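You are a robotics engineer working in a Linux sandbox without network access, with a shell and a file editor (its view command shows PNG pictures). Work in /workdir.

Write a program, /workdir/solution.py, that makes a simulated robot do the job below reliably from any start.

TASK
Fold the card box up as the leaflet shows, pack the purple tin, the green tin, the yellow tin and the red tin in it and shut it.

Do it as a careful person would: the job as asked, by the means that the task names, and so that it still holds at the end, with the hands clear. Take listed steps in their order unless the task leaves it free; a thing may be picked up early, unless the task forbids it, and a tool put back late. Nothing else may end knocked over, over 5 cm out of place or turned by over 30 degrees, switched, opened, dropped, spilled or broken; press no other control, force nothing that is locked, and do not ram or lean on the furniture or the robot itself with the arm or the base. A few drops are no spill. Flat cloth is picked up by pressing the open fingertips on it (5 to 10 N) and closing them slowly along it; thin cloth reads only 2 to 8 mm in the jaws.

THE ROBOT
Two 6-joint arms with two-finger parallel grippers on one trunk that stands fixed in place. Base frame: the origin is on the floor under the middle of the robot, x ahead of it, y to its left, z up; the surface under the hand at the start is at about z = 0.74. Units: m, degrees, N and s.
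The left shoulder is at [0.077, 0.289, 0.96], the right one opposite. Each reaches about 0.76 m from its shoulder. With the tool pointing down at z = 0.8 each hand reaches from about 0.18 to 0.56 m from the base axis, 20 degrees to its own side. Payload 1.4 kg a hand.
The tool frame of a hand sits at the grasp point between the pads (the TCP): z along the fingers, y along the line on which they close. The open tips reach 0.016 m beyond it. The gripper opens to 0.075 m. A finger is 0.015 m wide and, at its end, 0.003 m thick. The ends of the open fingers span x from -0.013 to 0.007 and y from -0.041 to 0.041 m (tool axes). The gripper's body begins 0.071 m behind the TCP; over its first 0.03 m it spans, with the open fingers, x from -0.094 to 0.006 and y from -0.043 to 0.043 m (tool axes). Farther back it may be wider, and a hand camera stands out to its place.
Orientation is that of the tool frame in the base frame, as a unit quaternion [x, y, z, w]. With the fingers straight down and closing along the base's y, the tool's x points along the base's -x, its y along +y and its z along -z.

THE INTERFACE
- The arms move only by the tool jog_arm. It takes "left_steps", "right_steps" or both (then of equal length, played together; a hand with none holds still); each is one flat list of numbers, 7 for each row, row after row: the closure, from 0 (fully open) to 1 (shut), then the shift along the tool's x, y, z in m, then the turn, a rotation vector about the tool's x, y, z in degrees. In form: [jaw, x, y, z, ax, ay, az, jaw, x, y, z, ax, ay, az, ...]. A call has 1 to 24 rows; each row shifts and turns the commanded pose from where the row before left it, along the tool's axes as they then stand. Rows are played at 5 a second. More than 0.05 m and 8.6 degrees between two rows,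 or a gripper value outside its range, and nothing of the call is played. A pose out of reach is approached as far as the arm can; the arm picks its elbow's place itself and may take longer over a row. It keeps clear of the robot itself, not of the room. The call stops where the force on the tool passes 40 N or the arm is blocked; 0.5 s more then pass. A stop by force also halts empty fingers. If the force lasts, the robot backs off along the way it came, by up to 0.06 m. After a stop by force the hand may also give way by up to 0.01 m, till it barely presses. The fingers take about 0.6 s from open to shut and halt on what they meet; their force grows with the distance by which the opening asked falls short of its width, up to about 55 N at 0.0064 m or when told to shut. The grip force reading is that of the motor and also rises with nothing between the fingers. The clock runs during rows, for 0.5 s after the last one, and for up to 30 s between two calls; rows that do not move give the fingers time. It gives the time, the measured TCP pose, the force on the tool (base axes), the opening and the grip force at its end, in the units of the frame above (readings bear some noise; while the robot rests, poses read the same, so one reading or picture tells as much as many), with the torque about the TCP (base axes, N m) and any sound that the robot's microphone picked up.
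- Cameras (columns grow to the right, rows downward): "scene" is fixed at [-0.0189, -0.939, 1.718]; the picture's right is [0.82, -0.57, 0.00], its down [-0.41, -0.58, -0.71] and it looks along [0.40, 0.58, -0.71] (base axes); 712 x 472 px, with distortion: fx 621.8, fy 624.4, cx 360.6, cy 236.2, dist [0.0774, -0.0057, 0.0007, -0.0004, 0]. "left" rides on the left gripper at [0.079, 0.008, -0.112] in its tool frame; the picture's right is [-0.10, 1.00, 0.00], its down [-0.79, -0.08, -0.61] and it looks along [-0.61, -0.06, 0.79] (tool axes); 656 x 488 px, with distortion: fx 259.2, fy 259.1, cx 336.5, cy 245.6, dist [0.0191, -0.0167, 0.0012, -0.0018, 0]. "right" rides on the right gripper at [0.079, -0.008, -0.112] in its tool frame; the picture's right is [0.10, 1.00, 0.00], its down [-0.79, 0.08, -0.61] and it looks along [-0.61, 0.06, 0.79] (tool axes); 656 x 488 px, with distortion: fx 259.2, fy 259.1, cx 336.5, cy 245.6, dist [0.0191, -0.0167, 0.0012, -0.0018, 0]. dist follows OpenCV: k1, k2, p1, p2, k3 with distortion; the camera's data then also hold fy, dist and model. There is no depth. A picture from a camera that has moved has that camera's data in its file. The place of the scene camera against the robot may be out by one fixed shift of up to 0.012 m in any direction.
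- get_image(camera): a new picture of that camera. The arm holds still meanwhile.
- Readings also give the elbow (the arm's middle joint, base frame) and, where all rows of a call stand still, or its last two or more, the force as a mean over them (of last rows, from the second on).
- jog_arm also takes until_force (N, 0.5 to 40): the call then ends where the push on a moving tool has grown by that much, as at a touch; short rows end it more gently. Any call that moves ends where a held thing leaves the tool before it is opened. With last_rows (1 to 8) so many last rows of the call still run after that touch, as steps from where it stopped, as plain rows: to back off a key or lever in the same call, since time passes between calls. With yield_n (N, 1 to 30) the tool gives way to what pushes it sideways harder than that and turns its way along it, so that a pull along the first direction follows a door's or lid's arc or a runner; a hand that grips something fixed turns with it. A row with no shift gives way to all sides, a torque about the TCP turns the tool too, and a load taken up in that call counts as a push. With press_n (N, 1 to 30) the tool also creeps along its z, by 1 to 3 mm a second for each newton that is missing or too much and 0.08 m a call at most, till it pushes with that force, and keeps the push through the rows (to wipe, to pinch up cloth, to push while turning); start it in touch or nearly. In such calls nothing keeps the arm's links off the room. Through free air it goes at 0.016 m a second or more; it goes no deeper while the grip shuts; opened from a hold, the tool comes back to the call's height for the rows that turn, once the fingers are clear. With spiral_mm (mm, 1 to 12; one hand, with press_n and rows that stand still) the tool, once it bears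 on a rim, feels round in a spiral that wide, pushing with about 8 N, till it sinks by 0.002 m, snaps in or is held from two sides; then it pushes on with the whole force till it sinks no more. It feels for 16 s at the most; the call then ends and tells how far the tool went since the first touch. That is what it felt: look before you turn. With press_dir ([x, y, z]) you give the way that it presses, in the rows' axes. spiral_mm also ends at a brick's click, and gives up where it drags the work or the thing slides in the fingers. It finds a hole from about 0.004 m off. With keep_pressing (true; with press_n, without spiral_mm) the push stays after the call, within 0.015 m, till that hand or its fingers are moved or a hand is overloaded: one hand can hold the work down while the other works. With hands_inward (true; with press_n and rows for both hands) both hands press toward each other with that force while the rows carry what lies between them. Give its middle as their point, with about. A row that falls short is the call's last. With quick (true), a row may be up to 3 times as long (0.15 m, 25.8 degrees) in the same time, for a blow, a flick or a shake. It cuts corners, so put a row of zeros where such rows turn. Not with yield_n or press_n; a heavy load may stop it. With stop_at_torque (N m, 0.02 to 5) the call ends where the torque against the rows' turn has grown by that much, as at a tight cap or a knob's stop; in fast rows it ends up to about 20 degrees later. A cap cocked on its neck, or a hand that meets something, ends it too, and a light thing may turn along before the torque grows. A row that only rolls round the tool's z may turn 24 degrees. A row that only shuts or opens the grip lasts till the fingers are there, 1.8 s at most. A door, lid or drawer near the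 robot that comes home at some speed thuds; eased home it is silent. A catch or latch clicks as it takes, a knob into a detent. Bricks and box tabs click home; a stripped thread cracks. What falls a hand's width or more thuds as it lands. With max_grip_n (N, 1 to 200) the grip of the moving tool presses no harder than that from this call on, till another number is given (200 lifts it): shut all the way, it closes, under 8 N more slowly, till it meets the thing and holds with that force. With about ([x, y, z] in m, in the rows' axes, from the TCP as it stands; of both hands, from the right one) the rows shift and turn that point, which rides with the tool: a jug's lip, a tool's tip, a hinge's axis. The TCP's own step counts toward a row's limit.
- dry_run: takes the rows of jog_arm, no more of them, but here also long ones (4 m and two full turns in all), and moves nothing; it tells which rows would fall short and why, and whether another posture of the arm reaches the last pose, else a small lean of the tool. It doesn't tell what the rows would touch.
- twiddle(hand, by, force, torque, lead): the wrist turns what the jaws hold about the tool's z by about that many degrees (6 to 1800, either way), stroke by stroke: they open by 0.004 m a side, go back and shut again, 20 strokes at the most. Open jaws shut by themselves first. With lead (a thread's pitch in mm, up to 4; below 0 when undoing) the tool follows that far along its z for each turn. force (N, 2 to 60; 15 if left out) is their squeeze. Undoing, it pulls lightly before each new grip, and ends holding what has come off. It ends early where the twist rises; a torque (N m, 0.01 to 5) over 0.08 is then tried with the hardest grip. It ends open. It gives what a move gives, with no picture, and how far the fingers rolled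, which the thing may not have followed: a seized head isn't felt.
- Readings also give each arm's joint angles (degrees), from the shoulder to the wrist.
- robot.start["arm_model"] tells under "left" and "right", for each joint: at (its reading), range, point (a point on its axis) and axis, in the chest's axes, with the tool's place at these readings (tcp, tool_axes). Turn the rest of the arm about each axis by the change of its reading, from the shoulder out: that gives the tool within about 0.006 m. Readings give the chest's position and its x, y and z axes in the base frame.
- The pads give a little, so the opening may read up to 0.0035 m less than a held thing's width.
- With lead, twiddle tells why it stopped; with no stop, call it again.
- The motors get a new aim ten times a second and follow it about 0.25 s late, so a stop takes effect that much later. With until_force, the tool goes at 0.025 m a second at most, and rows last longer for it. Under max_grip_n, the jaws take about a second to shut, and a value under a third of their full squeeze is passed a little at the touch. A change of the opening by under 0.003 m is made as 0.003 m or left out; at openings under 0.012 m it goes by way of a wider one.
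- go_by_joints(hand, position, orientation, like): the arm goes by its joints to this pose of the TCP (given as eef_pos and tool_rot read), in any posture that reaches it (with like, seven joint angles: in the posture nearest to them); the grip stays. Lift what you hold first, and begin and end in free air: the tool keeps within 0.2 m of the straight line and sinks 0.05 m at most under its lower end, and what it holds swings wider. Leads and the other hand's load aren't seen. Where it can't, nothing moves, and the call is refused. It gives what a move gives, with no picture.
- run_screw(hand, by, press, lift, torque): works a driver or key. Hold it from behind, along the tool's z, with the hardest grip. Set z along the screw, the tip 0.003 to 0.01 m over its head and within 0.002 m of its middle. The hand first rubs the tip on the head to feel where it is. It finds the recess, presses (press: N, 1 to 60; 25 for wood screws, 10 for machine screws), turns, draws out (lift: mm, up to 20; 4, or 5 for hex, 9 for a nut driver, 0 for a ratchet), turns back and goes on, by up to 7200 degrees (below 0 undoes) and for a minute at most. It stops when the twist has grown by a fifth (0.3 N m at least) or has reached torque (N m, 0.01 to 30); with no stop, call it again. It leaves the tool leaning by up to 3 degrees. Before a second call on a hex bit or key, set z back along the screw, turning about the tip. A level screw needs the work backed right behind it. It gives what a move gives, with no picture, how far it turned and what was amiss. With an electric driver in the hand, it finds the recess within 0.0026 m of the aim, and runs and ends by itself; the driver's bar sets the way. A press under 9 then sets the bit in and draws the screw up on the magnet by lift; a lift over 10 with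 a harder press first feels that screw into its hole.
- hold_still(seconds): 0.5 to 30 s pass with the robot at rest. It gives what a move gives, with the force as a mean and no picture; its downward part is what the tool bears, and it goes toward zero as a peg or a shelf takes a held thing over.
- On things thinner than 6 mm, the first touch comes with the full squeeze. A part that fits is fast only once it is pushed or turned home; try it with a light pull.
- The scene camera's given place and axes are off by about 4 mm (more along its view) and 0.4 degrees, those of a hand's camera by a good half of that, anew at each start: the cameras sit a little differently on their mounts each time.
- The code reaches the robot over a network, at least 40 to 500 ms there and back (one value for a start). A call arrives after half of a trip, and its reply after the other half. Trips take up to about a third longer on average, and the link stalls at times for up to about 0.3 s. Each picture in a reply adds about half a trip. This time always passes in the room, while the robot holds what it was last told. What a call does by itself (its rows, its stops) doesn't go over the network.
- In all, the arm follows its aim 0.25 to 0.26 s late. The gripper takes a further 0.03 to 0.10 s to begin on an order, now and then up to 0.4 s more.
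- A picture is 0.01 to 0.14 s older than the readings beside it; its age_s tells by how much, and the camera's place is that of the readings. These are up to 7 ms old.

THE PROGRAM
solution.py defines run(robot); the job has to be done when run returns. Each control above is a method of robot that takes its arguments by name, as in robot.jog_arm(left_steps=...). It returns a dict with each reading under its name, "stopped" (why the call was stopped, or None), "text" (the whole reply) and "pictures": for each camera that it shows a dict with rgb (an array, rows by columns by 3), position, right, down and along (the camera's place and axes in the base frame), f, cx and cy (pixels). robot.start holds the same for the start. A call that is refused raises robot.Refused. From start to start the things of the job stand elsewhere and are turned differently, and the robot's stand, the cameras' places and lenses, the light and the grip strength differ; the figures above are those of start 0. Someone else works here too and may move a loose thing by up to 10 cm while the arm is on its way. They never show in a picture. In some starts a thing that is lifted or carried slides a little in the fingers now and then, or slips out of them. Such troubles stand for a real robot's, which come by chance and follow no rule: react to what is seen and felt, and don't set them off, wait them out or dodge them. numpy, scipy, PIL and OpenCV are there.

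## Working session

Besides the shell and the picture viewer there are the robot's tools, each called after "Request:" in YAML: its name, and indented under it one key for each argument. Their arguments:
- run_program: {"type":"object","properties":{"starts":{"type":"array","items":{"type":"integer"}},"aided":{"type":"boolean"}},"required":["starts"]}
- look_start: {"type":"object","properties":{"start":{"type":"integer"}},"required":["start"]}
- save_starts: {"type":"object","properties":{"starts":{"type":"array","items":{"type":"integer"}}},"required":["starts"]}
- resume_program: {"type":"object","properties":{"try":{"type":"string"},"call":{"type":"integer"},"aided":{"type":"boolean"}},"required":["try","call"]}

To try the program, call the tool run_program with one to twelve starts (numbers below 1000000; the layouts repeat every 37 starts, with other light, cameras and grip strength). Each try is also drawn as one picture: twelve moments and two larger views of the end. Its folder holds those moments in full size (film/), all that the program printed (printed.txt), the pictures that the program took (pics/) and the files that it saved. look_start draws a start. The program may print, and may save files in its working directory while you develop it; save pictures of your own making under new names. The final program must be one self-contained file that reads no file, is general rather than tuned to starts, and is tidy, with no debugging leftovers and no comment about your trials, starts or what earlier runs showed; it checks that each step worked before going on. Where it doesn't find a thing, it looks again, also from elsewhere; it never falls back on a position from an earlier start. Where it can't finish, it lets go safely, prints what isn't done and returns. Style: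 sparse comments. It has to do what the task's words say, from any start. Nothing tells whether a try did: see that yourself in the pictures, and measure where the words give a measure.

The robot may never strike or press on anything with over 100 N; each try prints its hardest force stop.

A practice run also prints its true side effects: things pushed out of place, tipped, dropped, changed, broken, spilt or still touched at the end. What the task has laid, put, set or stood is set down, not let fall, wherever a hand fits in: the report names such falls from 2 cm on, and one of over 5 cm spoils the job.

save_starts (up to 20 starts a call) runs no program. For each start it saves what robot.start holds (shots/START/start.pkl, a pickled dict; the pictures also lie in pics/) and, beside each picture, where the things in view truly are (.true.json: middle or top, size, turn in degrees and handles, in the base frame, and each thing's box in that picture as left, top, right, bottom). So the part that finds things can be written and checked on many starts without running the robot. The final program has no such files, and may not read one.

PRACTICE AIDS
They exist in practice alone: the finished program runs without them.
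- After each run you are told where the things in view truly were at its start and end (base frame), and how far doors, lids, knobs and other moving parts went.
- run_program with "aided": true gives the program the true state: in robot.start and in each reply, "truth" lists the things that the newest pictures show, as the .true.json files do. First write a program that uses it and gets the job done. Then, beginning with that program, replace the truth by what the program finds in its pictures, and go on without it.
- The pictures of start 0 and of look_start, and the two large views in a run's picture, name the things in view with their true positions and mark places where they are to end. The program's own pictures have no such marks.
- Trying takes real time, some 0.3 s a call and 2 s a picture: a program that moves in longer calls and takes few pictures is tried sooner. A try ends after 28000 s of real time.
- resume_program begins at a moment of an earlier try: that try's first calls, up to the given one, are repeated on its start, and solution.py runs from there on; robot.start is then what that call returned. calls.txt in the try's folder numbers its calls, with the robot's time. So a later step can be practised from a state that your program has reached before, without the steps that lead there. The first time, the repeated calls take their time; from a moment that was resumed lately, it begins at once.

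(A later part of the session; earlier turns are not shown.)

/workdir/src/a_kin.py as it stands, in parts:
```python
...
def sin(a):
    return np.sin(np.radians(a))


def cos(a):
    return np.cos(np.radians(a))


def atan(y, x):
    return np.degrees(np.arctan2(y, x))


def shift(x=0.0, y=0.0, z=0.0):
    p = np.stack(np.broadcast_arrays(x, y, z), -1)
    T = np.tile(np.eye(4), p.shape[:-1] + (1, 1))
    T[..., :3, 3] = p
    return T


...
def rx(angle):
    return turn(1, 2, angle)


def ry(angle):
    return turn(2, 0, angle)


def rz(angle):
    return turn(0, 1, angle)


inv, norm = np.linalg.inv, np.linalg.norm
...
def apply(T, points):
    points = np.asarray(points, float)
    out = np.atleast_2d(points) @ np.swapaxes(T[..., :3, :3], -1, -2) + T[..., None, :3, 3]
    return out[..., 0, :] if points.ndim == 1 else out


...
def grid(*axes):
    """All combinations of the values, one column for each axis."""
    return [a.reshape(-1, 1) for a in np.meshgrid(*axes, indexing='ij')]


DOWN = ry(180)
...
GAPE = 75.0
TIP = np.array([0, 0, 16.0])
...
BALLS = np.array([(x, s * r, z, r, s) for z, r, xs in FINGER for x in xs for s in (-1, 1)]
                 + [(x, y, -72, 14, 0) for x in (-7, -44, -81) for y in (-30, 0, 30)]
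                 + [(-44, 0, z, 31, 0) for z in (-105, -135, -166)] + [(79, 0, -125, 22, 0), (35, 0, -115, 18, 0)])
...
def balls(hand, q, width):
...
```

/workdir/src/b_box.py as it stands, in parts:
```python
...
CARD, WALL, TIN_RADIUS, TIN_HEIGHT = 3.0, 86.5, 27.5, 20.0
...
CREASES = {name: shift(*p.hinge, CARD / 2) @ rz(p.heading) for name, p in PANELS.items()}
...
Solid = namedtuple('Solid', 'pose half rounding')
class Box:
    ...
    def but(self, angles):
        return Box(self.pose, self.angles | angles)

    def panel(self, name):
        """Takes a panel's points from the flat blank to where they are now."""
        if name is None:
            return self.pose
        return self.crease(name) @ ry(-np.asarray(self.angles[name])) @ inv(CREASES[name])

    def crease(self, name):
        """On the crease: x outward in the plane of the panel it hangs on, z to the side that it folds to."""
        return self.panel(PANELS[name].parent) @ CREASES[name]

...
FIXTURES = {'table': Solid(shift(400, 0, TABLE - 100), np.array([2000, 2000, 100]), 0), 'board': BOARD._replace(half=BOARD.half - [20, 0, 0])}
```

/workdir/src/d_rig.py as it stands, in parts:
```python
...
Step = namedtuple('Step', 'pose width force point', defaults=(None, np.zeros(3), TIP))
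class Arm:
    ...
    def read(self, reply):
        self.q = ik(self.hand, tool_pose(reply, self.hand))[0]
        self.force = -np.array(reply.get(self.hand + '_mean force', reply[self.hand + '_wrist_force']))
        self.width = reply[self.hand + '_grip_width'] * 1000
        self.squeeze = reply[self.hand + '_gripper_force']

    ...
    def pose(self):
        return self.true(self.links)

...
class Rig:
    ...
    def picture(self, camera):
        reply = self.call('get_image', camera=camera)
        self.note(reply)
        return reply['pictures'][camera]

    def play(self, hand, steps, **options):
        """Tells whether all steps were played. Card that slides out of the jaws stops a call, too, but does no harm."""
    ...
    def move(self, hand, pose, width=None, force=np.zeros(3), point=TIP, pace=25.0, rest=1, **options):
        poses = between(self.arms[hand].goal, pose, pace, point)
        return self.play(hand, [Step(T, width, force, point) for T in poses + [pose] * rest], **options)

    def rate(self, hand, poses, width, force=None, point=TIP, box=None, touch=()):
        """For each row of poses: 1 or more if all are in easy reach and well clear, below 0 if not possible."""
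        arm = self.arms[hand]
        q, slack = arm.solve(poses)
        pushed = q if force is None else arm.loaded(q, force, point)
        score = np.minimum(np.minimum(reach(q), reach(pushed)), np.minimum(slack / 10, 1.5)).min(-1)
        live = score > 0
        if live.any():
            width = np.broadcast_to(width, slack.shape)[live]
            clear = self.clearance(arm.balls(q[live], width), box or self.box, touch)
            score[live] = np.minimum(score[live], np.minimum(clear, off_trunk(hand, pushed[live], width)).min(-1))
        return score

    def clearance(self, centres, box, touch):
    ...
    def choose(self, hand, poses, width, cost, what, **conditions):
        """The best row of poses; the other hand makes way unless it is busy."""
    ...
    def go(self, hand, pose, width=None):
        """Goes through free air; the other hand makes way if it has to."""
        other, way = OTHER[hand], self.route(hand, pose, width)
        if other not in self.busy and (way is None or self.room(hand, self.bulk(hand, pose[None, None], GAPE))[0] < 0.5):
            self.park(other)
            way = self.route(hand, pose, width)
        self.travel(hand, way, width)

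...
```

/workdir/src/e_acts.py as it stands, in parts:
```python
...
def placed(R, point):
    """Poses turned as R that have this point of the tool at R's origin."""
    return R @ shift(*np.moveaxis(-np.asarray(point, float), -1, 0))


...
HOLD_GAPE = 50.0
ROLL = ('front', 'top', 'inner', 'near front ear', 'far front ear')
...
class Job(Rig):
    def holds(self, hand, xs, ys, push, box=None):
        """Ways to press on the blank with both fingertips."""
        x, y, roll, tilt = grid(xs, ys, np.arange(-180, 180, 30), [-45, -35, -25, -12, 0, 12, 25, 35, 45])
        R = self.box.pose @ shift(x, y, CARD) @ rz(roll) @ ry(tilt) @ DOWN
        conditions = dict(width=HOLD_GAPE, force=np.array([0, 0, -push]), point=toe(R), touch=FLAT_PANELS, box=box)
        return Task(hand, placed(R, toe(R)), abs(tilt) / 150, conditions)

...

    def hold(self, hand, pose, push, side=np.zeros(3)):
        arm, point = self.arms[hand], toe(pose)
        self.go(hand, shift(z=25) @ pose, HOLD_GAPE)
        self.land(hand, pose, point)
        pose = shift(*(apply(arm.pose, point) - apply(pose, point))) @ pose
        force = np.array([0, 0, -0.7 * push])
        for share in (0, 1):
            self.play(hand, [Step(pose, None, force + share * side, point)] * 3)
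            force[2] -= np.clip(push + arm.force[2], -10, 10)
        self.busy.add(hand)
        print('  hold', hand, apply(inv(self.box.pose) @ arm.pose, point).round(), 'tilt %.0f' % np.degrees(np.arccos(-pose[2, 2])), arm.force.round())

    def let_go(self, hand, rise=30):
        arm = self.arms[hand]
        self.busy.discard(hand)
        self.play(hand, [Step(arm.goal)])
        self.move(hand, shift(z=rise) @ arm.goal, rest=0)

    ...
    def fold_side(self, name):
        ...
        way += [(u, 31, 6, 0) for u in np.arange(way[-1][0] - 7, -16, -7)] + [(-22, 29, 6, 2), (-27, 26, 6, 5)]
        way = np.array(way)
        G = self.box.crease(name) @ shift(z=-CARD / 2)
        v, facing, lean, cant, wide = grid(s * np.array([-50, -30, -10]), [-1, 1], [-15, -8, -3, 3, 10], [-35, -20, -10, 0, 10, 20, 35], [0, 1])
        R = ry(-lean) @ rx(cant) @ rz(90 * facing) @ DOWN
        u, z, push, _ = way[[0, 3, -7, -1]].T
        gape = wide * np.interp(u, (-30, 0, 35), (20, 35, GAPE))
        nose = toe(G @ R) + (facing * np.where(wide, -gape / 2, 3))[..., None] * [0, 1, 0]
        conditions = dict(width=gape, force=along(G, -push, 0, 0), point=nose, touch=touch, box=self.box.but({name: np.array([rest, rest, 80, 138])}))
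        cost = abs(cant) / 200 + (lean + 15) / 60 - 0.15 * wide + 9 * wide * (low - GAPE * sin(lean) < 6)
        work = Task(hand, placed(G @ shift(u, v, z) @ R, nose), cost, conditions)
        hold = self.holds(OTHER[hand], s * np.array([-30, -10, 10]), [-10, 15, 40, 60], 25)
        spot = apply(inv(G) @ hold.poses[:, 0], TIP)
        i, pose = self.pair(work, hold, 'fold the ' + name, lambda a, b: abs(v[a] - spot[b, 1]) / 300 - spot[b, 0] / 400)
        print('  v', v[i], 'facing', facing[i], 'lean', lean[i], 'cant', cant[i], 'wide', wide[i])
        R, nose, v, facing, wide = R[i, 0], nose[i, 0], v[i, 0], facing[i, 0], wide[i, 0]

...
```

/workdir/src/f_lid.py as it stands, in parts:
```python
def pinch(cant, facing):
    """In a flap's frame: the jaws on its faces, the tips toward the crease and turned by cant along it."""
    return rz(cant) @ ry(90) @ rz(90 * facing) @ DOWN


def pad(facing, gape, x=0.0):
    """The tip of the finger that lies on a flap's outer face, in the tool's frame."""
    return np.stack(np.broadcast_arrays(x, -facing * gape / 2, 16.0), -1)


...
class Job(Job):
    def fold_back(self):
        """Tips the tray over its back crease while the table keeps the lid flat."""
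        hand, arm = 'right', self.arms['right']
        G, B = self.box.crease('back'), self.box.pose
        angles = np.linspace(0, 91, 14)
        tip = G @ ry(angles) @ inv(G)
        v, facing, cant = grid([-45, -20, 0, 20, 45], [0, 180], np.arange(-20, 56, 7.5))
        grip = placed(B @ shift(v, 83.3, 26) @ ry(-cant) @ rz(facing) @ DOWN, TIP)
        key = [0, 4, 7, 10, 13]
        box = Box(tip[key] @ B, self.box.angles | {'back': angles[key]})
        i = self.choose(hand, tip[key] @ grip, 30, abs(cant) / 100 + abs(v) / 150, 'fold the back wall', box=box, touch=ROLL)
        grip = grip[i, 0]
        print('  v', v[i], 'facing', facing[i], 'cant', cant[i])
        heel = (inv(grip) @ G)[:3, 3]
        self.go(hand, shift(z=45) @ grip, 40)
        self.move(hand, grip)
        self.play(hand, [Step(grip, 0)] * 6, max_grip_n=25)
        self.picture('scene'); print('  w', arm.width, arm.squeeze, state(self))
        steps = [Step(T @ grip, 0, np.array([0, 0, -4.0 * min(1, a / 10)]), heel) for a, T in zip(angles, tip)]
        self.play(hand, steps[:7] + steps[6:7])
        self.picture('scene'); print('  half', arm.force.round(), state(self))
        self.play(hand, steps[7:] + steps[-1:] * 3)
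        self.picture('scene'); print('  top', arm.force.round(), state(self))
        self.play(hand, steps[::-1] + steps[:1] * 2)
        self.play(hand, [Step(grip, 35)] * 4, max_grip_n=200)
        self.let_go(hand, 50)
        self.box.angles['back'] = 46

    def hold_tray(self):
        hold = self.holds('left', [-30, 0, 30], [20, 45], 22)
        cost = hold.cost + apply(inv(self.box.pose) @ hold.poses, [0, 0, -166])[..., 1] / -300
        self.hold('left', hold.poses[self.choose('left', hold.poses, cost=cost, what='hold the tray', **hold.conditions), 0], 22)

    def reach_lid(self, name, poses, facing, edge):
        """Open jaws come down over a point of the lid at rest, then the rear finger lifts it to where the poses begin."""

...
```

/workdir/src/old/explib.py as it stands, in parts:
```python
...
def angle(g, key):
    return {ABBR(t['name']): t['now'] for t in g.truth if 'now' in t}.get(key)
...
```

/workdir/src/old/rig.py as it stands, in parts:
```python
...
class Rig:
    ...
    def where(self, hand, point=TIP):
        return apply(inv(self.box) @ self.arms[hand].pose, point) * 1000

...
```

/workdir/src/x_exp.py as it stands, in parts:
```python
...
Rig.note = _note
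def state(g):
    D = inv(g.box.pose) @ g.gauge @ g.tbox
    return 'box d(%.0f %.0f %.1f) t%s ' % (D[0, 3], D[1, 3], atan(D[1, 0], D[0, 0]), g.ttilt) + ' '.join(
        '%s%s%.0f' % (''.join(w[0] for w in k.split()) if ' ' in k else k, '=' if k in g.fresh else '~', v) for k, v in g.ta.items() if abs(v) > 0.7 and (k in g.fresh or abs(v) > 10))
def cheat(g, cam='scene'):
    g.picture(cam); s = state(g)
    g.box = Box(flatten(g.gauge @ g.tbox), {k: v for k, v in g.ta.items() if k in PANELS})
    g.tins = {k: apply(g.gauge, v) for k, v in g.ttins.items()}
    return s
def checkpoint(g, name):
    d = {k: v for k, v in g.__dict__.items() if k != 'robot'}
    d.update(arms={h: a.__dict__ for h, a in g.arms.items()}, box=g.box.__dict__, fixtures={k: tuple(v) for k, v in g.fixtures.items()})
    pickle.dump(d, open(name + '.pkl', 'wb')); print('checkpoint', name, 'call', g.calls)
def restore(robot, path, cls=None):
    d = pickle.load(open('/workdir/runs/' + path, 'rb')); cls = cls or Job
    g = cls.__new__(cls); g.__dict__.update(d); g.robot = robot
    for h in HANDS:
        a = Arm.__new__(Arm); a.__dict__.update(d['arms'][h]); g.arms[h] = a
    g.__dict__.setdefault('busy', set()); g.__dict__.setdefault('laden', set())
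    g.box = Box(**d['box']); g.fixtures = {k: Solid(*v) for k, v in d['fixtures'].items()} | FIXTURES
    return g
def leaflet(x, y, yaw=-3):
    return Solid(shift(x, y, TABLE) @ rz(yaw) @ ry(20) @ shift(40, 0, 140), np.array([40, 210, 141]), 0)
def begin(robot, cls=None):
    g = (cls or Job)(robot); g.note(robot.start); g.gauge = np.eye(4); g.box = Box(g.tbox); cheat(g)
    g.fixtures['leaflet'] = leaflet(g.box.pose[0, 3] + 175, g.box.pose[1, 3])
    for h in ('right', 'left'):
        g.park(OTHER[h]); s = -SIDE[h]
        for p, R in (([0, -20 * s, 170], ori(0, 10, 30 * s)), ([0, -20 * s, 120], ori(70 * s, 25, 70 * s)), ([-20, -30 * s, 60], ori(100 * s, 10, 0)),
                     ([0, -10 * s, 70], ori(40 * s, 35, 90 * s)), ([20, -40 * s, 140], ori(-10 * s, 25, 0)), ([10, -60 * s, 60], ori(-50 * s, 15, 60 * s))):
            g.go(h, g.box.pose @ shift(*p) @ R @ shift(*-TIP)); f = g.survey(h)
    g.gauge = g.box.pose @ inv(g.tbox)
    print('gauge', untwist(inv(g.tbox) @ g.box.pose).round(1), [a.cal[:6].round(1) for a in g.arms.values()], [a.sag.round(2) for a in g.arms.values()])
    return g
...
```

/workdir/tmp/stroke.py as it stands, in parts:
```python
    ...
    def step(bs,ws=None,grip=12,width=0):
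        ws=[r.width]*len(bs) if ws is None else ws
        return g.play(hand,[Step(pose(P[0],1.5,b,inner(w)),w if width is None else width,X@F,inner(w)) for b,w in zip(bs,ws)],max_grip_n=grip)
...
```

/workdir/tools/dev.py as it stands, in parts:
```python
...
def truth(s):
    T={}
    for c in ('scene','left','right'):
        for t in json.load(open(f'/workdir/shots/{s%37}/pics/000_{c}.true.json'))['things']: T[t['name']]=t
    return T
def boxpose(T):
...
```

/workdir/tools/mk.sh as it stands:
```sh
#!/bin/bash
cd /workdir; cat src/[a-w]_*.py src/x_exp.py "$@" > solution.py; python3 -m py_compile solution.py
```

```bash
cd /workdir && python3 - <<'EOF'
p='src/f_lid.py'; s=open(p).read()
s=s[:s.index("    def reach_lid")]
s+='''    def work_flap(self, name, what, poses, gape, box, cost, key, touch):
        """Picks the best of the ways; a way starts in free air."""
        gape = np.broadcast_to(gape, poses.shape[:2])
        i = self.choose('right', poses[:, key], gape[:, key], cost, f'{what} the {name}', box=box.pick((slice(None), key)), touch=touch)
        self.go('right', poses[i, 0], gape[i, 0])
        return i, [Step(T, w) for T, w in zip(poses[i], gape[i])]

    def lifted(self, name, point, aligned, real):
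        """The shift of a point of a panel when the back wall stands at the real angle instead of the aligned one."""
        a, b = (apply(self.box.but({'back': angle}).panel(name), point) for angle in np.broadcast_arrays(aligned, real))
        return shift(*np.moveaxis(b - a, -1, 0))

    def roll_flap(self, name, most):
        """Pinches a flap of the raised lid and turns it about its crease."""
        hand, arm, rest, now = 'right', self.arms['right'], self.box.angles['back'], self.box.angles[name]
        e, after = -1 if name == 'far wing' else 1, 0.58 * (most - 11)
        if name == 'tuck':
            first, last, cant, facing, v = grid(rest + np.array([5, 17, 29]), [8, 18, 28, 38], np.arange(-45, 46, 15), [-1, 1], [-40, 0, 40])
            depth, leave, edge = 17 + abs(cant) / 8, rest, [0, -344, 0]
        else:
            first, last, cant, facing, v = grid(rest + np.array([5, 13, 21, 29]), [35, 48, 60, 72, 84], e * np.array([50, 60, 70, 80]), [-e], [e * 27])
            depth, leave, edge = 24, np.maximum(last, rest), [0, -285, 0]
        stage = np.r_[0, 0.5, 1, 1.5, 2, 2.3, 2.6, np.linspace(3, 4, 19), np.linspace(4, 5, 8)[1:], 6, 6.5, 7]

        def blend(*values):
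            return sum(value * np.clip(1 - abs(stage - k), 0, 1) for k, value in enumerate(values))

        back = blend(first, first, first, first, last, leave, leave, leave)
        real = blend(rest, rest, first, first, last, leave, leave, rest)
        flap = blend(now, now, now, now, most, after, after, after)
        gape, off, out = blend(70, 70, 60, 3, 3, 3, 36, 36), blend(24, 24, 0, 0, 0, 0, 16, 16), blend(65, 0, 0, 0, 0, 0, 0, 55)
        F = self.box.but({'back': back}).crease(name) @ ry(-flap) @ shift(depth, v, -CARD / 2 - off)
        poses = self.lifted(name, edge, back, np.where(stage < 3, real, back)) @ placed(F @ pinch(cant, facing), pad(facing, gape)) @ shift(z=-out)
        key = [0, 2, 4, 7, 11, 15, 19, 22, 25, 32, 35]
        cost = (first - rest) / 150 + abs(last - first) / 200 + (abs(cant) / 100 + abs(v) / 200 if name == 'tuck' else 0)
        i, steps = self.work_flap(name, 'turn', poses, gape, self.box.but({'back': real, name: flap}), cost, key, (name, 'lid', 'tuck'))
        print('  first', first[i], 'last', last[i], 'cant', cant[i], facing[i], v[i])

        def log(tag):
            self.picture(hand); print('  ', tag, 'w%.1f f%.0f' % (arm.width, arm.squeeze), arm.force.round(), state(self))

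        self.play(hand, steps[:3] + steps[2:3]); log('in')
        self.play(hand, steps[3:8] + [steps[7]._replace(width=0)] * 4, max_grip_n=25); log('pinched')
        steps[7:33] = [step._replace(width=0) for step in steps[7:33]]
        self.play(hand, steps[8:17] + steps[16:17]); log('half')
        self.play(hand, steps[17:26] + steps[25:26] * 5); log('most')
        self.play(hand, steps[26:33])
        self.play(hand, steps[33:34] * 3 + steps[34:] + steps[-1:], max_grip_n=200); log('out')
        self.box.angles[name] = after

    def crimp_flap(self, name, most):
        """One finger lies behind the lid, the other presses the standing flap down flat."""
        hand, arm, rest, now = 'right', self.arms['right'], self.box.angles['back'], self.box.angles[name]
        e, after = -1 if name == 'far wing' else 1, 0.6 * (most - 11)
        if name == 'tuck':
            first, cant, facing, v = grid(rest + np.array([5, 12, 20, 28]), [-20, -10, 0, 10, 20], [-1, 1], [-25, 0, 25])
            x, edge = 0, [0, -301, 0]
        else:
            first, cant, facing, v = grid(rest + np.array([4, 9, 14, 20]), e * np.array([70, 78, 86]), [-e], [e * 28])
            x, edge = 7, [0, -301, 0]
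        stage = np.r_[0, 0.5, 1, 1.5, np.linspace(2, 3, 15), 3.3, 3.6, 4, 4.5, 5]

        def blend(*values):
            return sum(value * np.clip(1 - abs(stage - k), 0, 1) for k, value in enumerate(values))

        flap = blend(now, now, now, most, after, after)
        rim = np.minimum(blend(now, now, now, most, 125, 125), 140)
        u, z = 43 * cos(rim), 43 * sin(flap) + CARD / 2 + CARD / 2 * abs(cos(flap))
        lean = np.maximum(atan(u + 20, z) - np.degrees(np.arcsin(10 / np.hypot(u + 20, z))), 0) * (stage < 3)
        span = (z + 10 * sin(lean)) / cos(lean)
        gape = np.minimum(span + blend(GAPE, GAPE, 12, 0, 20, 20) * ((stage <= 2) | (stage > 3)), GAPE)
        off = (gape - span) * blend(0.4, 0.4, 0, 0, 0.3, 0.3)
        G = self.box.but({'back': first}).crease(name) @ shift(u, v, z - CARD / 2) @ ry(lean) @ shift(-10, 0, -span - off)
        real = blend(rest, rest, first, first, first, rest)
        poses = self.lifted('lid', edge, first, real) @ placed(G @ pinch(cant, facing), pad(facing, gape, x)) @ shift(z=-blend(85, 0, 0, 0, 0, 85))
        key = [0, 2, 4, 8, 12, 18, 21, 23]
        cost = (first - rest) / 100 + (abs(cant) / 50 + abs(v) / 200 if name == 'tuck' else abs(abs(cant) - 78) / 50)
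        i, steps = self.work_flap(name, 'press down', poses, gape, self.box.but({'back': real, name: flap}), cost, key, (name, 'lid', 'tuck'))
        print('  first', first[i], 'cant', cant[i], facing[i], v[i])

        def log(tag):
            self.picture(hand); print('  ', tag, 'w%.1f f%.0f' % (arm.width, arm.squeeze), arm.force.round(), state(self))

        self.play(hand, steps[:3] + steps[2:3]); log('in')
        self.play(hand, steps[3:10] + steps[9:10]); log('%.0f' % flap[9])
        self.play(hand, steps[10:14] + steps[13:14]); log('%.0f' % flap[13])
        self.play(hand, steps[14:19] + steps[18:19] * 5); log('most')
        self.play(hand, steps[19:] + steps[-1:]); log('out')
        self.box.angles[name] = after
'''
open(p,'w').write(s)
p='src/b_box.py'; s=open(p).read()
s=s.replace('''    def panel(self, name):''','''    def pick(self, index):
        """Of angles that differ between ways and along them, the indexed part."""
        return Box(self.pose, {name: np.atleast_2d(a)[index if len(np.atleast_2d(a)) > 1 else (slice(None),) + index[1:]] if np.ndim(a) else a
                               for name, a in self.angles.items()})

    def panel(self, name):''')
open(p,'w').write(s)
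p='src/d_rig.py'; s=open(p).read()
s=s.replace("clear = self.clearance(arm.balls(q[live], width), box or self.box, touch)","clear = self.clearance(arm.balls(q[live], width), (box or self.box).pick((live,)), touch)")
open(p,'w').write(s)
p='src/a_kin.py'; s=open(p).read()
s=s.replace("[(x, y, -72, 14, 0) for x in (-7, -44, -81) for y in (-30, 0, 30)]","[(x, y, -72 if y else -85, 14, 0) for x in (-7, -44, -81) for y in (-30, 0, 30)]")
open(p,'w').write(s)
p='src/x_exp.py'; s=open(p).read()
s=s.replace("| FIXTURES\n","| FIXTURES\n    g.fixtures.setdefault('rack', Solid(shift(372, -68 - 405 - 200, 1000), np.array([600, 200, 500]), 0))\n")
s=s.replace("g.fixtures['leaflet'] = leaflet(g.box.pose[0, 3] + 175, g.box.pose[1, 3])","g.fixtures['leaflet'] = leaflet(g.box.pose[0, 3] + 175, g.box.pose[1, 3])\n    g.fixtures['rack'] = Solid(shift(372, g.box.pose[1, 3] - 405 - 200, 1000), np.array([600, 200, 500]), 0)")
s=s.replace("def state(g):","def state(g):\n    D = inv(g.box.pose) @ g.gauge @ g.tbox; hide = getattr(g, 'hide', ())")
s=s.replace("if abs(v) > 0.7 and (k in g.fresh","if abs(v) > 0.7 and k not in hide and (k in g.fresh")
open(p,'w').write(s)
EOF
cat > tmp/r.py <<'EOF'
def run(robot):
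    g=restore(robot,'053_start1/tray.pkl'); g.hide=ROLL+('near side','far side','near back ear','far back ear')
    g.fold_back(); print(cheat(g)); g.hold_tray(); checkpoint(g,'back')
    for name in ('near wing','far wing'):
        g.roll_flap(name,125); cheat(g)
        g.crimp_flap(name,168); cheat(g)
    checkpoint(g,'wings')
    g.roll_flap('tuck',135); cheat(g); g.crimp_flap('tuck',175); print(cheat(g))
    checkpoint(g,'tuck')
EOF
tools/mk.sh tmp/r.py && python3 tools/mock.py 1 | grep -v '^    *[a-z0-9]* w' | cut -c1-150
```

```text
  why right 13 j6[3]=-1.61 trunk[4]=-1.54 j4[4]=-0.92
  why right 35 j6[3]=-2.27 j4[4]=-1.58 trunk[4]=0.51Traceback (most recent call last):
  File "/workdir/tools/mock.py", line 35, in <module>
    S.run(m); print('rows',m.rows)
    ~~~~~^^^
  File "/workdir/solution.py", line 1209, in run
    g.fold_back(); print(cheat(g)); g.hold_tray(); checkpoint(g,'back')
    ~~~~~~~~~~~^^
  File "/workdir/solution.py", line 1011, in fold_back
    i = self.choose(hand, tip[key] @ grip, 30, abs(cant) / 100 + abs(v) / 150, 'fold the back wall', box=box, touch=ROLL)
  File "/workdir/solution.py", line 564, in choose
    raise Trouble(f'found no way for the {hand} hand to {what}')
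solution.Trouble: found no way for the right hand to fold the back wall
```

```bash
cd /workdir && python3 - <<'EOF'
p='src/f_lid.py'; s=open(p).read()
a=s.index("        v, facing, cant = grid([-45, -20"); b=s.index("        heel = ")
s=s[:a]+'''        s, v, facing, cant = grid([-1, 1], [-30, 0, 30], [-90, 90], np.arange(10, 61, 7))
        grip = placed(B @ shift(s * WALL, v, 22) @ rx(-cant) @ rz(facing) @ DOWN, TIP)
        key = [0, 4, 7, 10, 13]
        box = Box(tip[key] @ B, self.box.angles | {'back': angles[key]})
        i = self.choose(hand, tip[key] @ grip, 30, abs(cant - 35) / 100 + abs(v) / 150, 'fold the back wall', box=box, touch=('near side', 'far side'))
        grip = grip[i, 0]
        print('  s', s[i], 'v', v[i], 'facing', facing[i], 'cant', cant[i])
'''+s[b:]
s=s.replace("self.play(hand, [Step(grip, 0)] * 6, max_grip_n=25)","self.play(hand, [Step(grip, 0)] * 6, max_grip_n=40)")
open(p,'w').write(s)
EOF
tools/mk.sh tmp/r.py && python3 tools/mock.py 1 2>&1| grep -v '^    *[a-z0-9]* w' | cut -c1-150
```

```text
  why right 72 far wing[4]=0.28 lid[4]=0.29 top[4]=0.42
  why right 58 inner[0]=0.06 top[0]=0.07 front[0]=0.16
  plan fold the back wall right score 0.28 of 0.28
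  s [1] v [0] facing [90] cant [10]
  w 0.0 0.0 box d(11 -0 4.1) t0 
  half [0. 0. 0.] box d(11 -0 4.1) t0 
  top [0. 0. 0.] box d(11 -0 4.1) t0 

  plan hold the tray left score 1.00 of 1.00
  hold left [-26.  54. -22.] tilt 12 [ 0.  0. -0.]
checkpoint back call 329
  why right 50 rack[0]=-1.67 trunk[1]=-1.58 board[1]=-0.64
  why right 54 rack[0]=-1.67 trunk[1]=-1.58 board[1]=-0.64
Traceback (most recent call last):
  File "/workdir/tools/mock.py", line 35, in <module>
    S.run(m); print('rows',m.rows)
    ~~~~~^^^
  File "/workdir/solution.py", line 1211, in run
    g.roll_flap(name,125); cheat(g)
    ~~~~~~~~~~~^^^^^^^^^^
  File "/workdir/solution.py", line 1069, in roll_flap
    i, steps = self.work_flap(name, 'turn', poses, gape, self.box.but({'back': real, name: flap}), cost, key, (name, 'lid', 'tuck'))
               ~~~~~~~~~~~~~~^^^^^^^^^^^^^^^^^^^^^^^^^^^^^^^^^^^^^^^^^^^^^^^^^^^^^^^^^^^^^^^^^^^^^^^^^^^^^^^^^^^^^^^^^^^^^^^^^^^^^^^
  File "/workdir/solution.py", line 1037, in work_flap
    i = self.choose('right', poses[:, key], gape[:, key], cost, f'{what} the {name}', box=box.pick((slice(None), key)), touch=touch)
  File "/workdir/solution.py", line 564, in choose
    raise Trouble(f'found no way for the {hand} hand to {what}')
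solution.Trouble: found no way for the right hand to turn the near wing
```

```bash
cd /workdir && python3 - <<'EOF'
p='src/f_lid.py'; s=open(p).read()
s=s.replace("grid([-1, 1], [-30, 0, 30], [-90, 90], np.arange(10, 61, 7))","grid([-1, 1], [-50, -25, 0, 25, 50], [-90, 90], np.arange(5, 56, 5))").replace("shift(s * WALL, v, 22) @ rx(-cant)","shift(s * WALL, v, 27) @ rx(-cant)")
a=s.index("    def hold_tray"); b=s.index("    def work_flap")
s=s[:a]+'''    def hold_tray(self, box=None):
        hand, push = 'left', np.array([0, 0, -14.0])
        s, v, facing, cant = grid([-1, 1], [0, 20, 40, 55], [-90, 90], np.arange(5, 56, 5))
        grip = placed(self.box.pose @ shift(s * WALL, v, 30) @ rx(-cant) @ rz(facing) @ DOWN, TIP)
        i = self.choose(hand, grip, 30, -cant / 100 - v / 150, 'hold the tray', force=push, box=box, touch=('near side', 'far side'))
        print('  s', s[i], 'v', v[i], 'facing', facing[i], 'cant', cant[i])
        grip = grip[i, 0]
        self.go(hand, shift(z=45) @ grip, 36)
        self.move(hand, grip)
        self.play(hand, [Step(grip, 0)] * 5 + [Step(grip, 0, push)] * 3, max_grip_n=40)
        self.busy.add(hand)

    def leaned(self, by):
        """The box with its lid pushed forward by an angle."""
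        back = np.minimum(self.box.angles['back'] + 0.57 * by, 90)
        return self.box.but({'back': back, 'lid': self.box.angles['lid'] + self.box.angles['back'] + by - back})

    def raise_lid(self):
        """Pushes the back wall upright and bends the lid's crease enough for the lid to stand."""
        hand, rest = 'right', self.box.angles['back']
        slope = np.r_[rest - 8, rest - 8, np.linspace(rest, 152, 19)]
        back = np.minimum(np.minimum(slope, rest + 0.8 * (slope - rest)), 90)
        box = self.box.but({'back': back, 'lid': slope - back})
        self.hold_tray(box.but({'back': 90, 'lid': 62}))
        x, roll, tilt, cant = grid([-30, 0, 30], [0, 90, 180], [0, 12, 24], [-30, -15, 0, 15, 30])
        end = apply(inv(self.box.pose) @ box.panel('tuck'), [0, -344.5, 0])
        lean = np.maximum(slope, 90 - tilt)
        up = 50 * (np.arange(len(slope)) == 0)
        R = self.box.pose @ shift(x, end[:, 1] + 32 * cos(lean) - 6, end[:, 2] - 32 * sin(lean) + up) @ rx(tilt) @ ry(-cant) @ rz(roll - 180) @ DOWN
        real = box.but({'back': np.maximum(back, rest)})
        i, steps = self.work_flap('lid', 'raise', placed(R, TIP), 0, real, tilt / 200 + abs(cant) / 100 + abs(x) / 200, np.r_[0, 1, 5:21:3], ('tuck', 'lid'))
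        print('  x', x[i], 'roll', roll[i], 'tilt', tilt[i], 'cant', cant[i])
        self.play(hand, steps + steps[-1:] * 3)
        self.picture('scene'); print('  most', state(self))
        back = [step for step, a in zip(steps, slope) if a > 66][::-1]
        self.play(hand, back + [Step(shift(z=50) @ back[-1].pose)])
        self.box.angles.update(back=48, lid=29)

'''+s[b:]
s=s.replace('''        """The shift of a point of a panel when the back wall stands at the real angle instead of the aligned one."""
        a, b = (apply(self.box.but({'back': angle}).panel(name), point) for angle in np.broadcast_arrays(aligned, real))''','''        """The shift of a point of a panel when the lid leans by the real angle instead of the aligned one."""
        a, b = (apply(self.leaned(by).panel(name), point) for by in np.broadcast_arrays(aligned, real))''')
s=s.replace("hand, arm, rest, now = 'right', self.arms['right'], self.box.angles['back'], self.box.angles[name]","hand, arm, rest, now = 'right', self.arms['right'], 0, self.box.angles[name]")
s=s.replace("grid(rest + np.array([5, 17, 29]), [8, 18, 28, 38],","grid([-10, 4, 16], [-65, -55, -45, -35, -20],")
s=s.replace("depth, leave, edge = 17 + abs(cant) / 8, rest,","depth, leave, edge = 17 + abs(cant) / 8, 0,")
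s=s.replace("grid(rest + np.array([5, 13, 21, 29]), [35, 48, 60, 72, 84],","grid([-10, 4, 14, 24], [-36, -24, -12, 0, 12, 24],").replace("24, np.maximum(last, rest),","24, 0,")
s=s.replace("F = self.box.but({'back': back}).crease(name)","F = self.leaned(back).crease(name)").replace("self.box.but({'back': real, name: flap})","self.leaned(real).but({name: flap})")
s=s.replace("cost = (first - rest) / 150","cost = abs(first - 4) / 100").replace("grid(rest + np.array([5, 12, 20, 28]),","grid([3, 10, 18, 26],").replace("grid(rest + np.array([4, 9, 14, 20]),","grid([3, 8, 14, 20],")
s=s.replace("G = self.box.but({'back': first}).crease(name)","G = self.leaned(first).crease(name)")
open(p,'w').write(s)
EOF
sed -i 's/g.hold_tray(); checkpoint/g.raise_lid(); print(cheat(g)); checkpoint/' tmp/r.py
tools/mk.sh tmp/r.py && python3 tools/mock.py 1 2>&1| grep -v '^    *[a-z0-9]* w' | cut -c1-150 | grep -v "^    \|File"
```

```text
  plan fold the back wall right score 0.32 of 0.43
  s [1] v [0] facing [90] cant [15]
  w 0.0 0.0 box d(11 -0 4.1) t0 
  half [0. 0. 0.] box d(11 -0 4.1) t0 
  top [0. 0. 0.] box d(11 -0 4.1) t0 

  why left 145 top[0]=-0.31 tuck[0]=-0.30 front[0]=-0.19
  why left 95 lid[0]=-0.33 far wing[0]=-0.33 tuck[0]=-0.20
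Traceback (most recent call last):
solution.Trouble: found no way for the left hand to hold the tray
```

```bash
cd /workdir && python3 - <<'EOF'
import sys; sys.path.insert(0,'tools')
from dev import *
R=[]
for s in range(37):
    T=truth(s); c,a=boxpose(T); R.append((c[0]*1000,c[1]*1000,np.degrees(a),s))
print(' | '.join('%d: %.0f %.0f %.0f'%(s,x,y,a) for x,y,a,s in sorted(R)))
EOF
```

```text
12: 255 -97 -8 | 36: 275 -42 -1 | 5: 301 -160 -5 | 18: 310 -141 -30 | 34: 316 -121 4 | 2: 325 -47 11 | 28: 336 -103 -2 | 8: 342 -68 -23 | 17: 355 -48 -21 | 21: 358 -96 -21 | 4: 363 25 -3 | 20: 366 -117 4 | 3: 369 -141 4 | 1: 372 -68 -10 | 13: 387 -195 -7 | 16: 389 -22 -12 | 31: 394 -138 -12 | 11: 396 -121 11 | 6: 404 -185 -19 | 32: 412 -102 -1 | 24: 415 -230 -25 | 23: 419 -160 1 | 27: 420 -230 -9 | 14: 420 -63 -4 | 25: 421 -101 -3 | 30: 422 -243 11 | 35: 425 -126 0 | 29: 426 -138 -2 | 19: 428 -162 -11 | 26: 433 -105 -10 | 9: 436 -162 -1 | 7: 437 1 -1 | 22: 450 -247 -10 | 10: 465 -159 18 | 33: 469 -107 10 | 0: 478 -191 -8 | 15: 500 -54 -1
```

```bash
cd /workdir && python3 - <<'EOF'
p='src/f_lid.py'; s=open(p).read()
a=s.index("    def hold_tray"); b=s.index("    def leaned")
s=s[:a]+'''    def hold_tray(self):
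        hold = self.holds('left', [-30, 0, 30], [20, 45], 22)
        cost = hold.cost + apply(inv(self.box.pose) @ hold.poses, [0, 0, -166])[..., 1] / -300
        self.hold('left', hold.poses[self.choose('left', hold.poses, cost=cost, what='hold the tray', **hold.conditions), 0], 22)

'''+s[b:]
a=s.index("    def raise_lid"); b=s.index("    def work_flap")
s=s[:a]+s[b:]
a=s.index("    def fold_back"); b=s.index("    def hold_tray")
s=s[:a]+'''    def fold_back(self, B):
        """Takes the tray by a side, slides it to the pose B and tips it over its back crease while the table keeps the lid flat."""
        hand, arm = 'right', self.arms['right']
        G = B @ CREASES['back']
        angles = np.r_[0, np.linspace(0, 91, 14)]
        trays = np.concatenate([[self.box.pose], G @ ry(angles[1:]) @ inv(G) @ B])
        s, v, facing, cant = grid([-1, 1], [-50, -25, 0, 25, 50], [-90, 90], np.arange(5, 56, 5))
        grip = placed(shift(s * WALL, v, 27) @ rx(-cant) @ rz(facing) @ DOWN, TIP)
        key = [0, 1, 5, 8, 11, 14]
        box = Box(trays[key], self.box.angles | {'back': angles[key]})
        i = self.choose(hand, trays[key] @ grip, 20, abs(cant - 30) / 100 + abs(v) / 150, 'fold the back wall', box=box, touch=('near side', 'far side'))
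        print('  s', s[i], 'v', v[i], 'facing', facing[i], 'cant', cant[i])
        poses = trays @ grip[i, 0]
        heel = (inv(poses[1]) @ G)[:3, 3]
        self.go(hand, shift(z=45) @ poses[0], 36)
        self.move(hand, poses[0])
        self.play(hand, [Step(poses[0], 0)] * 6, max_grip_n=40)
        self.move(hand, shift(z=2) @ poses[1], pace=12, rest=2)
        self.box.pose = B
        self.picture('scene'); print('  w', arm.width, arm.squeeze, state(self))
        steps = [Step(T, 0, np.array([0, 0, -4.0 * min(1, a / 10)]), heel) for a, T in zip(angles[1:], poses[1:])]
        self.play(hand, steps[:7] + steps[6:7])
        self.picture('scene'); print('  half', arm.force.round(), state(self))
        self.play(hand, steps[7:] + steps[-1:] * 3)
        self.picture('scene'); print('  top', arm.force.round(), state(self))
        self.play(hand, steps[::-1] + steps[:1] * 2)
        self.play(hand, [Step(poses[1], 30)] * 4, max_grip_n=200)
        self.let_go(hand, 50)
        self.box.angles['back'] = 46

'''+s[b:]
s=s.replace("grid([-10, 4, 16], [-65, -55, -45, -35, -20],","grid([5, 18, 30], [-38, -28, -18, -8],")
s=s.replace("grid([-10, 4, 14, 24], [-36, -24, -12, 0, 12, 24],","grid([5, 15, 25, 35], [-10, 2, 14, 26, 38],").replace("24, 0,","24, np.maximum(last, 0),")
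s=s.replace("grid([3, 10, 18, 26],","grid([5, 15, 25, 35],").replace("grid([3, 8, 14, 20],","grid([5, 15, 25, 35],")
s=s.replace("x, edge = 7, [0, -301, 0]","x, edge = 7, [0, -344, 0]")
a=s.index("        stage = np.r_[0, 0.5, 1, 1.5, np.linspace(2, 3, 15)"); b=s.index("        cost = (first - rest) / 100 + (abs(cant)")
s=s[:a]+'''        stage = np.r_[0, 0.5, 1, 1.5, 2, 2.5, np.linspace(3, 4, 15), 4.3, 4.6, 5, 5.5, 6]

        def blend(*values):
            return sum(value * np.clip(1 - abs(stage - k), 0, 1) for k, value in enumerate(values))

        flap = blend(now, now, now, now, most, after, after)
        rim = np.minimum(blend(now, now, now, now, most, 125, 125), 140)
        u, z = 43 * cos(rim), 43 * sin(flap) + CARD / 2 + CARD / 2 * abs(cos(flap))
        lean = np.maximum(atan(u + 20, z) - np.degrees(np.arcsin(10 / np.hypot(u + 20, z))), 0) * (stage < 4)
        span = (z + 10 * sin(lean)) / cos(lean)
        gape = np.minimum(span + blend(GAPE, GAPE, GAPE, 12, 0, 20, 20) * ((stage <= 3) | (stage > 4)), GAPE)
        off, deep = blend(15, 15, 0, 0, 0, 6, 6), 50 * (name != 'tuck')
        G = self.leaned(first).crease(name) @ shift(u - blend(1, 1, 1, 0, 0, 0, 0) * deep * 0.4, v, z - CARD / 2) @ ry(lean) @ shift(-10, 0, -span - off)
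        real = blend(0, 0, first, first, first, first, 0)
        poses = self.lifted('tuck' if deep else 'lid', edge, first, real) @ placed(G @ pinch(cant, facing), pad(facing, gape, x))
        poses = poses @ shift(z=-blend(deep + 55, deep, deep, 0, 0, 0, deep + 65))
        key = [0, 2, 4, 6, 10, 14, 20, 23, 25]
'''+s[b:]
s=s.replace('''        self.play(hand, steps[3:10] + steps[9:10]); log('%.0f' % flap[9])
        self.play(hand, steps[10:14] + steps[13:14]); log('%.0f' % flap[13])
        self.play(hand, steps[14:19] + steps[18:19] * 5); log('most')
        self.play(hand, steps[19:] + steps[-1:]); log('out')''','''        self.play(hand, steps[3:7] + steps[6:7]); log('deep')
        self.play(hand, steps[7:12] + steps[11:12]); log('%.0f' % flap[11])
        self.play(hand, steps[12:16] + steps[15:16]); log('%.0f' % flap[15])
        self.play(hand, steps[16:21] + steps[20:21] * 5); log('most')
        self.play(hand, steps[21:] + steps[-1:]); log('out')''')
open(p,'w').write(s)
EOF
sed -i 's/g.raise_lid(); print(cheat(g));/g.hold_tray();/; s/g.fold_back()/g.fold_back(shift(385,-10,TABLE)@rz(3))/' tmp/r.py
tools/mk.sh tmp/r.py && python3 tools/mock.py 1 2>&1| grep -v '^    *[a-z0-9]* w' | cut -c1-150 | grep -v "^    \|File"
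```

```text
  plan fold the back wall right score 0.32 of 0.32
  s [-1] v [0] facing [90] cant [15]
  w 0.0 0.0 box d(-25 -53 -12.7) t0 
  half [0. 0. 0.] box d(-25 -53 -12.7) t0 
  top [0. 0. 0.] box d(-25 -53 -12.7) t0 

  plan hold the tray left score 1.00 of 1.00
  hold left [-24.  59. -19.] tilt 12 [ 0.  0. -0.]
checkpoint back call 330
  why right 60 j6[1]=-4.57 trunk[1]=-1.32 rack[0]=-0.94
  why right 76 j6[1]=-4.57 j4[8]=-2.65 trunk[1]=-1.32
Traceback (most recent call last):
solution.Trouble: found no way for the right hand to turn the near wing
```

```bash
cd /workdir && python3 - <<'EOF'
p='src/f_lid.py'; s=open(p).read()
s=s.replace('''first, last, cant, facing, v = grid([5, 15, 25, 35], [-10, 2, 14, 26, 38], e * np.array([50, 60, 70, 80]), [-e], [e * 27])
            depth, leave, edge = 24, np.maximum(last, 0), [0, -285, 0]''','''first, last, cant, v = grid([5, 15, 25, 35], [-22, -10, 2, 14, 26, 38], e * np.array([36, 47, 55, 65, 75, 85]), [e * 25])
            facing = np.where(abs(cant) < 50, e, -e)
            depth, leave, edge = 23, np.maximum(last, 0), [0, -285, 0]''')
s=s.replace('''first, cant, facing, v = grid([5, 15, 25, 35], e * np.array([70, 78, 86]), [-e], [e * 28])
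            x, edge = 7, [0, -344, 0]''','''first, cant, v = grid([5, 15, 25, 35], e * np.array([40, 48, 70, 78, 86]), [e * 28])
            facing = np.where(abs(cant) < 50, e, -e)
            x, edge = np.where(abs(cant) < 50, -8, 7), [0, -344, 0]''')
s=s.replace("deep * 0.4, v, z - CARD / 2)","deep * 0.4, v + e * deep * blend(1.8, 1, 1, 0, 0, 0, 1.8), z - CARD / 2)")
s=s.replace("poses @ shift(z=-blend(deep + 55, deep, deep, 0, 0, 0, deep + 65))","poses @ shift(z=-blend(55, 0, 0, 0, 0, 0, 65) * (deep == 0))")
s=s.replace("abs(abs(cant) - 78) / 50)","np.minimum(abs(abs(cant) - 78), abs(abs(cant) - 48)) / 50)")
open(p,'w').write(s)
EOF
sed -i 's/roll_flap(name,125)/roll_flap(name,115)/' tmp/r.py
tools/mk.sh tmp/r.py && python3 tools/mock.py 1 2>&1| grep -v '^    *[a-z0-9]* w' | cut -c1-150 | grep -v "^    \|File" | tail -n +9
```

```text
checkpoint back call 330
  why right 85 trunk[1]=-1.48 board[1]=-0.43 j6[8]=0.63
  why right 91 trunk[1]=-1.48 j6[8]=-1.20 board[1]=-0.43
Traceback (most recent call last):
solution.Trouble: found no way for the right hand to turn the near wing
```

```bash
cd /workdir && python3 - <<'EOF'
p='src/f_lid.py'; s=open(p).read()
a=s.index("    def hold_tray"); b=s.index("    def leaned")
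s=s[:a]+'''    def hold_tray(self, box=None):
        hold = self.holds('left', [-40, -20, 0, 20, 40], [5, 20, 35, 50], 20, box, 20)
        hold.conditions['touch'] = ('base',)
        poses = np.repeat(hold.poses, 3, 1)
        cost = hold.cost + apply(inv(self.box.pose) @ hold.poses, [0, 0, -166])[..., 1] / -300
        self.hold('left', hold.poses[self.choose('left', poses, cost=cost, what='hold the tray', **hold.conditions), 0], 20, gape=20)

    def raise_lid(self, most):
        """Pushes the back wall upright and bends the lid's crease enough for the lid to stand."""
        hand, rest = 'right', self.box.angles['back']
        slope = np.r_[rest - 8, rest - 8, np.linspace(rest, most, 19)]
        back = np.minimum(np.minimum(slope, rest + 0.8 * (slope - rest)), 90)
        box = self.box.but({'back': back, 'lid': slope - back})
        self.hold_tray(box.but({'back': 90, 'lid': most - 90 - np.array([25, 12, 0])}))
        x, roll, tilt, cant = grid([-30, 0, 30], [0, 90, 180], [0, 12, 24], [-30, -15, 0, 15, 30])
        end = apply(inv(self.box.pose) @ box.panel('tuck'), [0, -344.5, 0])
        lean = np.maximum(slope, 90 - tilt)
        up = 50 * (np.arange(len(slope)) == 0)
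        R = self.box.pose @ shift(x, end[:, 1] + 32 * cos(lean) - 6, end[:, 2] - 32 * sin(lean) + up) @ rx(tilt) @ ry(-cant) @ rz(roll - 180) @ DOWN
        real = box.but({'back': np.maximum(back, rest)})
        i, steps = self.work_flap('lid', 'raise', placed(R, TIP), 0, real, tilt / 200 + abs(cant) / 100 + abs(x) / 200, np.r_[0, 1, 5:21:3], ('tuck', 'lid'))
        print('  x', x[i], 'roll', roll[i], 'tilt', tilt[i], 'cant', cant[i])
        self.play(hand, steps + steps[-1:] * 3)
        self.picture('scene'); print('  most', state(self))
        back = [step for step, a in zip(steps, slope) if a > 62][::-1]
        self.play(hand, back + [Step(shift(z=50) @ back[-1].pose)])
        self.box.angles.update(back=48, lid=0.57 * (most - 101))

'''+s[b:]
s=s.replace("grid([5, 18, 30], [-38, -28, -18, -8],","grid([4, 15], [-60, -50, -40, -30],")
s=s.replace("grid([5, 15, 25, 35], [-22, -10, 2, 14, 26, 38], e * np.array([36, 47, 55, 65, 75, 85]), [e * 25])\n            facing = np.where(abs(cant) < 50, e, -e)","grid([4, 12, 20], [-36, -24, -12, 0, 12, 24], e * np.array([47, 56, 64, 65, 75, 85]), [e * 27])\n            facing = np.where(abs(cant) < 64.5, e, -e)")
s=s.replace("depth, leave, edge = 23,","depth, leave, edge = 27,")
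s=s.replace("grid([5, 15, 25, 35], [-20","grid([4, 12, 20], [-20").replace("grid([5, 15, 25, 35], e *","grid([4, 12, 20], e *")
open(p,'w').write(s)
p='src/e_acts.py'; s=open(p).read()
s=s.replace("def holds(self, hand, xs, ys, push, box=None):","def holds(self, hand, xs, ys, push, box=None, gape=HOLD_GAPE):").replace("dict(width=HOLD_GAPE, force","dict(width=gape, force")
s=s.replace("def hold(self, hand, pose, push, side=np.zeros(3)):","def hold(self, hand, pose, push, side=np.zeros(3), gape=HOLD_GAPE):").replace("self.go(hand, shift(z=25) @ pose, HOLD_GAPE)","self.go(hand, shift(z=25) @ pose, gape)")
open(p,'w').write(s)
EOF
sed -i 's/g.hold_tray();/g.raise_lid(145); print(cheat(g));/' tmp/r.py
tools/mk.sh tmp/r.py && python3 tools/mock.py 1 2>&1| grep -v '^    *[a-z0-9]* w' | cut -c1-150 | grep -v "^    \|File" | tail -n +7
```

```text
  why left 7 lid[1]=-0.48 near wing[0]=-0.45 near side[0]=-0.40
  why left 1365 far side[0]=-0.50 far wing[2]=-0.47 lid[0]=-0.42
Traceback (most recent call last):
solution.Trouble: found no way for the left hand to hold the tray
```

```bash
cd /workdir && python3 - <<'EOF'
p='src/f_lid.py'; s=open(p).read()
a=s.index("    def hold_tray"); b=s.index("    def leaned")
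s=s[:a]+'''    def hold_tray(self):
        hold = self.holds('left', [-30, 0, 30], [20, 45], 22)
        cost = hold.cost + apply(inv(self.box.pose) @ hold.poses, [0, 0, -166])[..., 1] / -300
        self.hold('left', hold.poses[self.choose('left', hold.poses, cost=cost, what='hold the tray', **hold.conditions), 0], 22)

'''+s[b:]
s=s.replace("grid([4, 15], [-60, -50, -40, -30],","grid([5, 18, 30], [-38, -28, -18, -8],")
s=s.replace("grid([4, 12, 20], [-36, -24, -12, 0, 12, 24],","grid([10, 20, 30, 40], [-10, 2, 14, 26, 38],")
s=s.replace("grid([4, 12, 20], [-20","grid([5, 15, 25, 35], [-20").replace("grid([4, 12, 20], e *","grid([10, 20, 30, 40], e *")
a=s.index("            depth, leave, edge = 27,"); b=s.index("        cost = abs(first - 4)")
s=s[:a]+'''            depth, leave, edge = 27, np.maximum(last, 0), [0, -344, 0]
        stage = np.r_[0, 0.5, 1, 1.5, 2, 2.3, 2.6, 3, 3.5, np.linspace(4, 5, 19), np.linspace(5, 6, 8)[1:], 7, 7.5, 8]

        def blend(*values):
            return sum(value * np.clip(1 - abs(stage - k), 0, 1) for k, value in enumerate(values))

        back = blend(first, first, first, first, first, last, leave, leave, leave)
        real = blend(0, 0, first, first, first, last, leave, leave, 0)
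        flap = blend(now, now, now, now, now, most, after, after, after)
        gape, off = blend(60, 60, 50, 20, 3, 3, 3, 36, 36), blend(22, 22, 0, 0, 0, 0, 0, 16, 16)
        catch, out = blend(1, 1, 1, 0, 0, 0, 0, 0, 0) * (name != 'tuck'), blend(55, 0, 0, 0, 0, 0, 0, 0, 55)
        F = self.leaned(back).crease(name) @ ry(-flap) @ shift(depth - 62 * catch, v + e * 54 * catch, -CARD / 2 - off)
        poses = self.lifted('tuck', edge, back, np.where(stage < 3, real, back)) @ placed(F @ pinch(cant, facing), pad(facing, gape)) @ shift(z=-out)
        key = [0, 2, 4, 9, 13, 17, 21, 24, 27, 34, 37]
'''+s[b:]
a=s.index("        self.play(hand, steps[3:8] + [steps[7]"); b=s.index("        self.box.angles[name] = after")
s=s[:a]+'''        self.play(hand, steps[3:8] + steps[7:8]); log('deep')
        self.play(hand, steps[8:10] + [steps[9]._replace(width=0)] * 4, max_grip_n=25); log('pinched')
        steps[9:35] = [step._replace(width=0) for step in steps[9:35]]
        self.play(hand, steps[10:19] + steps[18:19]); log('half')
        self.play(hand, steps[19:28] + steps[27:28] * 5); log('most')
        self.play(hand, steps[28:35])
        self.play(hand, steps[35:36] * 3 + steps[36:] + steps[-1:], max_grip_n=200); log('out')
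'''+s[b:]
s=s.replace("cost = abs(first - 4) / 100","cost = abs(first - 20) / 200")
open(p,'w').write(s)
EOF
sed -i 's/g.raise_lid(145); print(cheat(g));/g.hold_tray();/' tmp/r.py
tools/mk.sh tmp/r.py && python3 tools/mock.py 1 2>&1| grep -v '^    *[a-z0-9]* w' | cut -c1-150 | grep -v "^    \|File" | tail -n +9
```

```text
checkpoint back call 330
  plan turn the near wing right score 0.97 of 1.19
  first [20] last [-10] cant [47] [1] [27]
  why right 10 tuck[7]=0.10 trunk[3]=0.28 board[4]=0.67
  why right 15 tuck[7]=0.10 board[4]=0.92 trunk[4]=1.13
  plan press down the near wing right score 0.10 of 0.10
  first [30] cant [40] [1] [28]
  why right 41 reach[3]=-1.25 j4[3]=-1.19 j6[8]=0.53
  why right 47 reach[3]=-1.25 j4[3]=-1.19 tuck[8]=0.57
Traceback (most recent call last):
solution.Trouble: found no way for the right hand to turn the far wing
```

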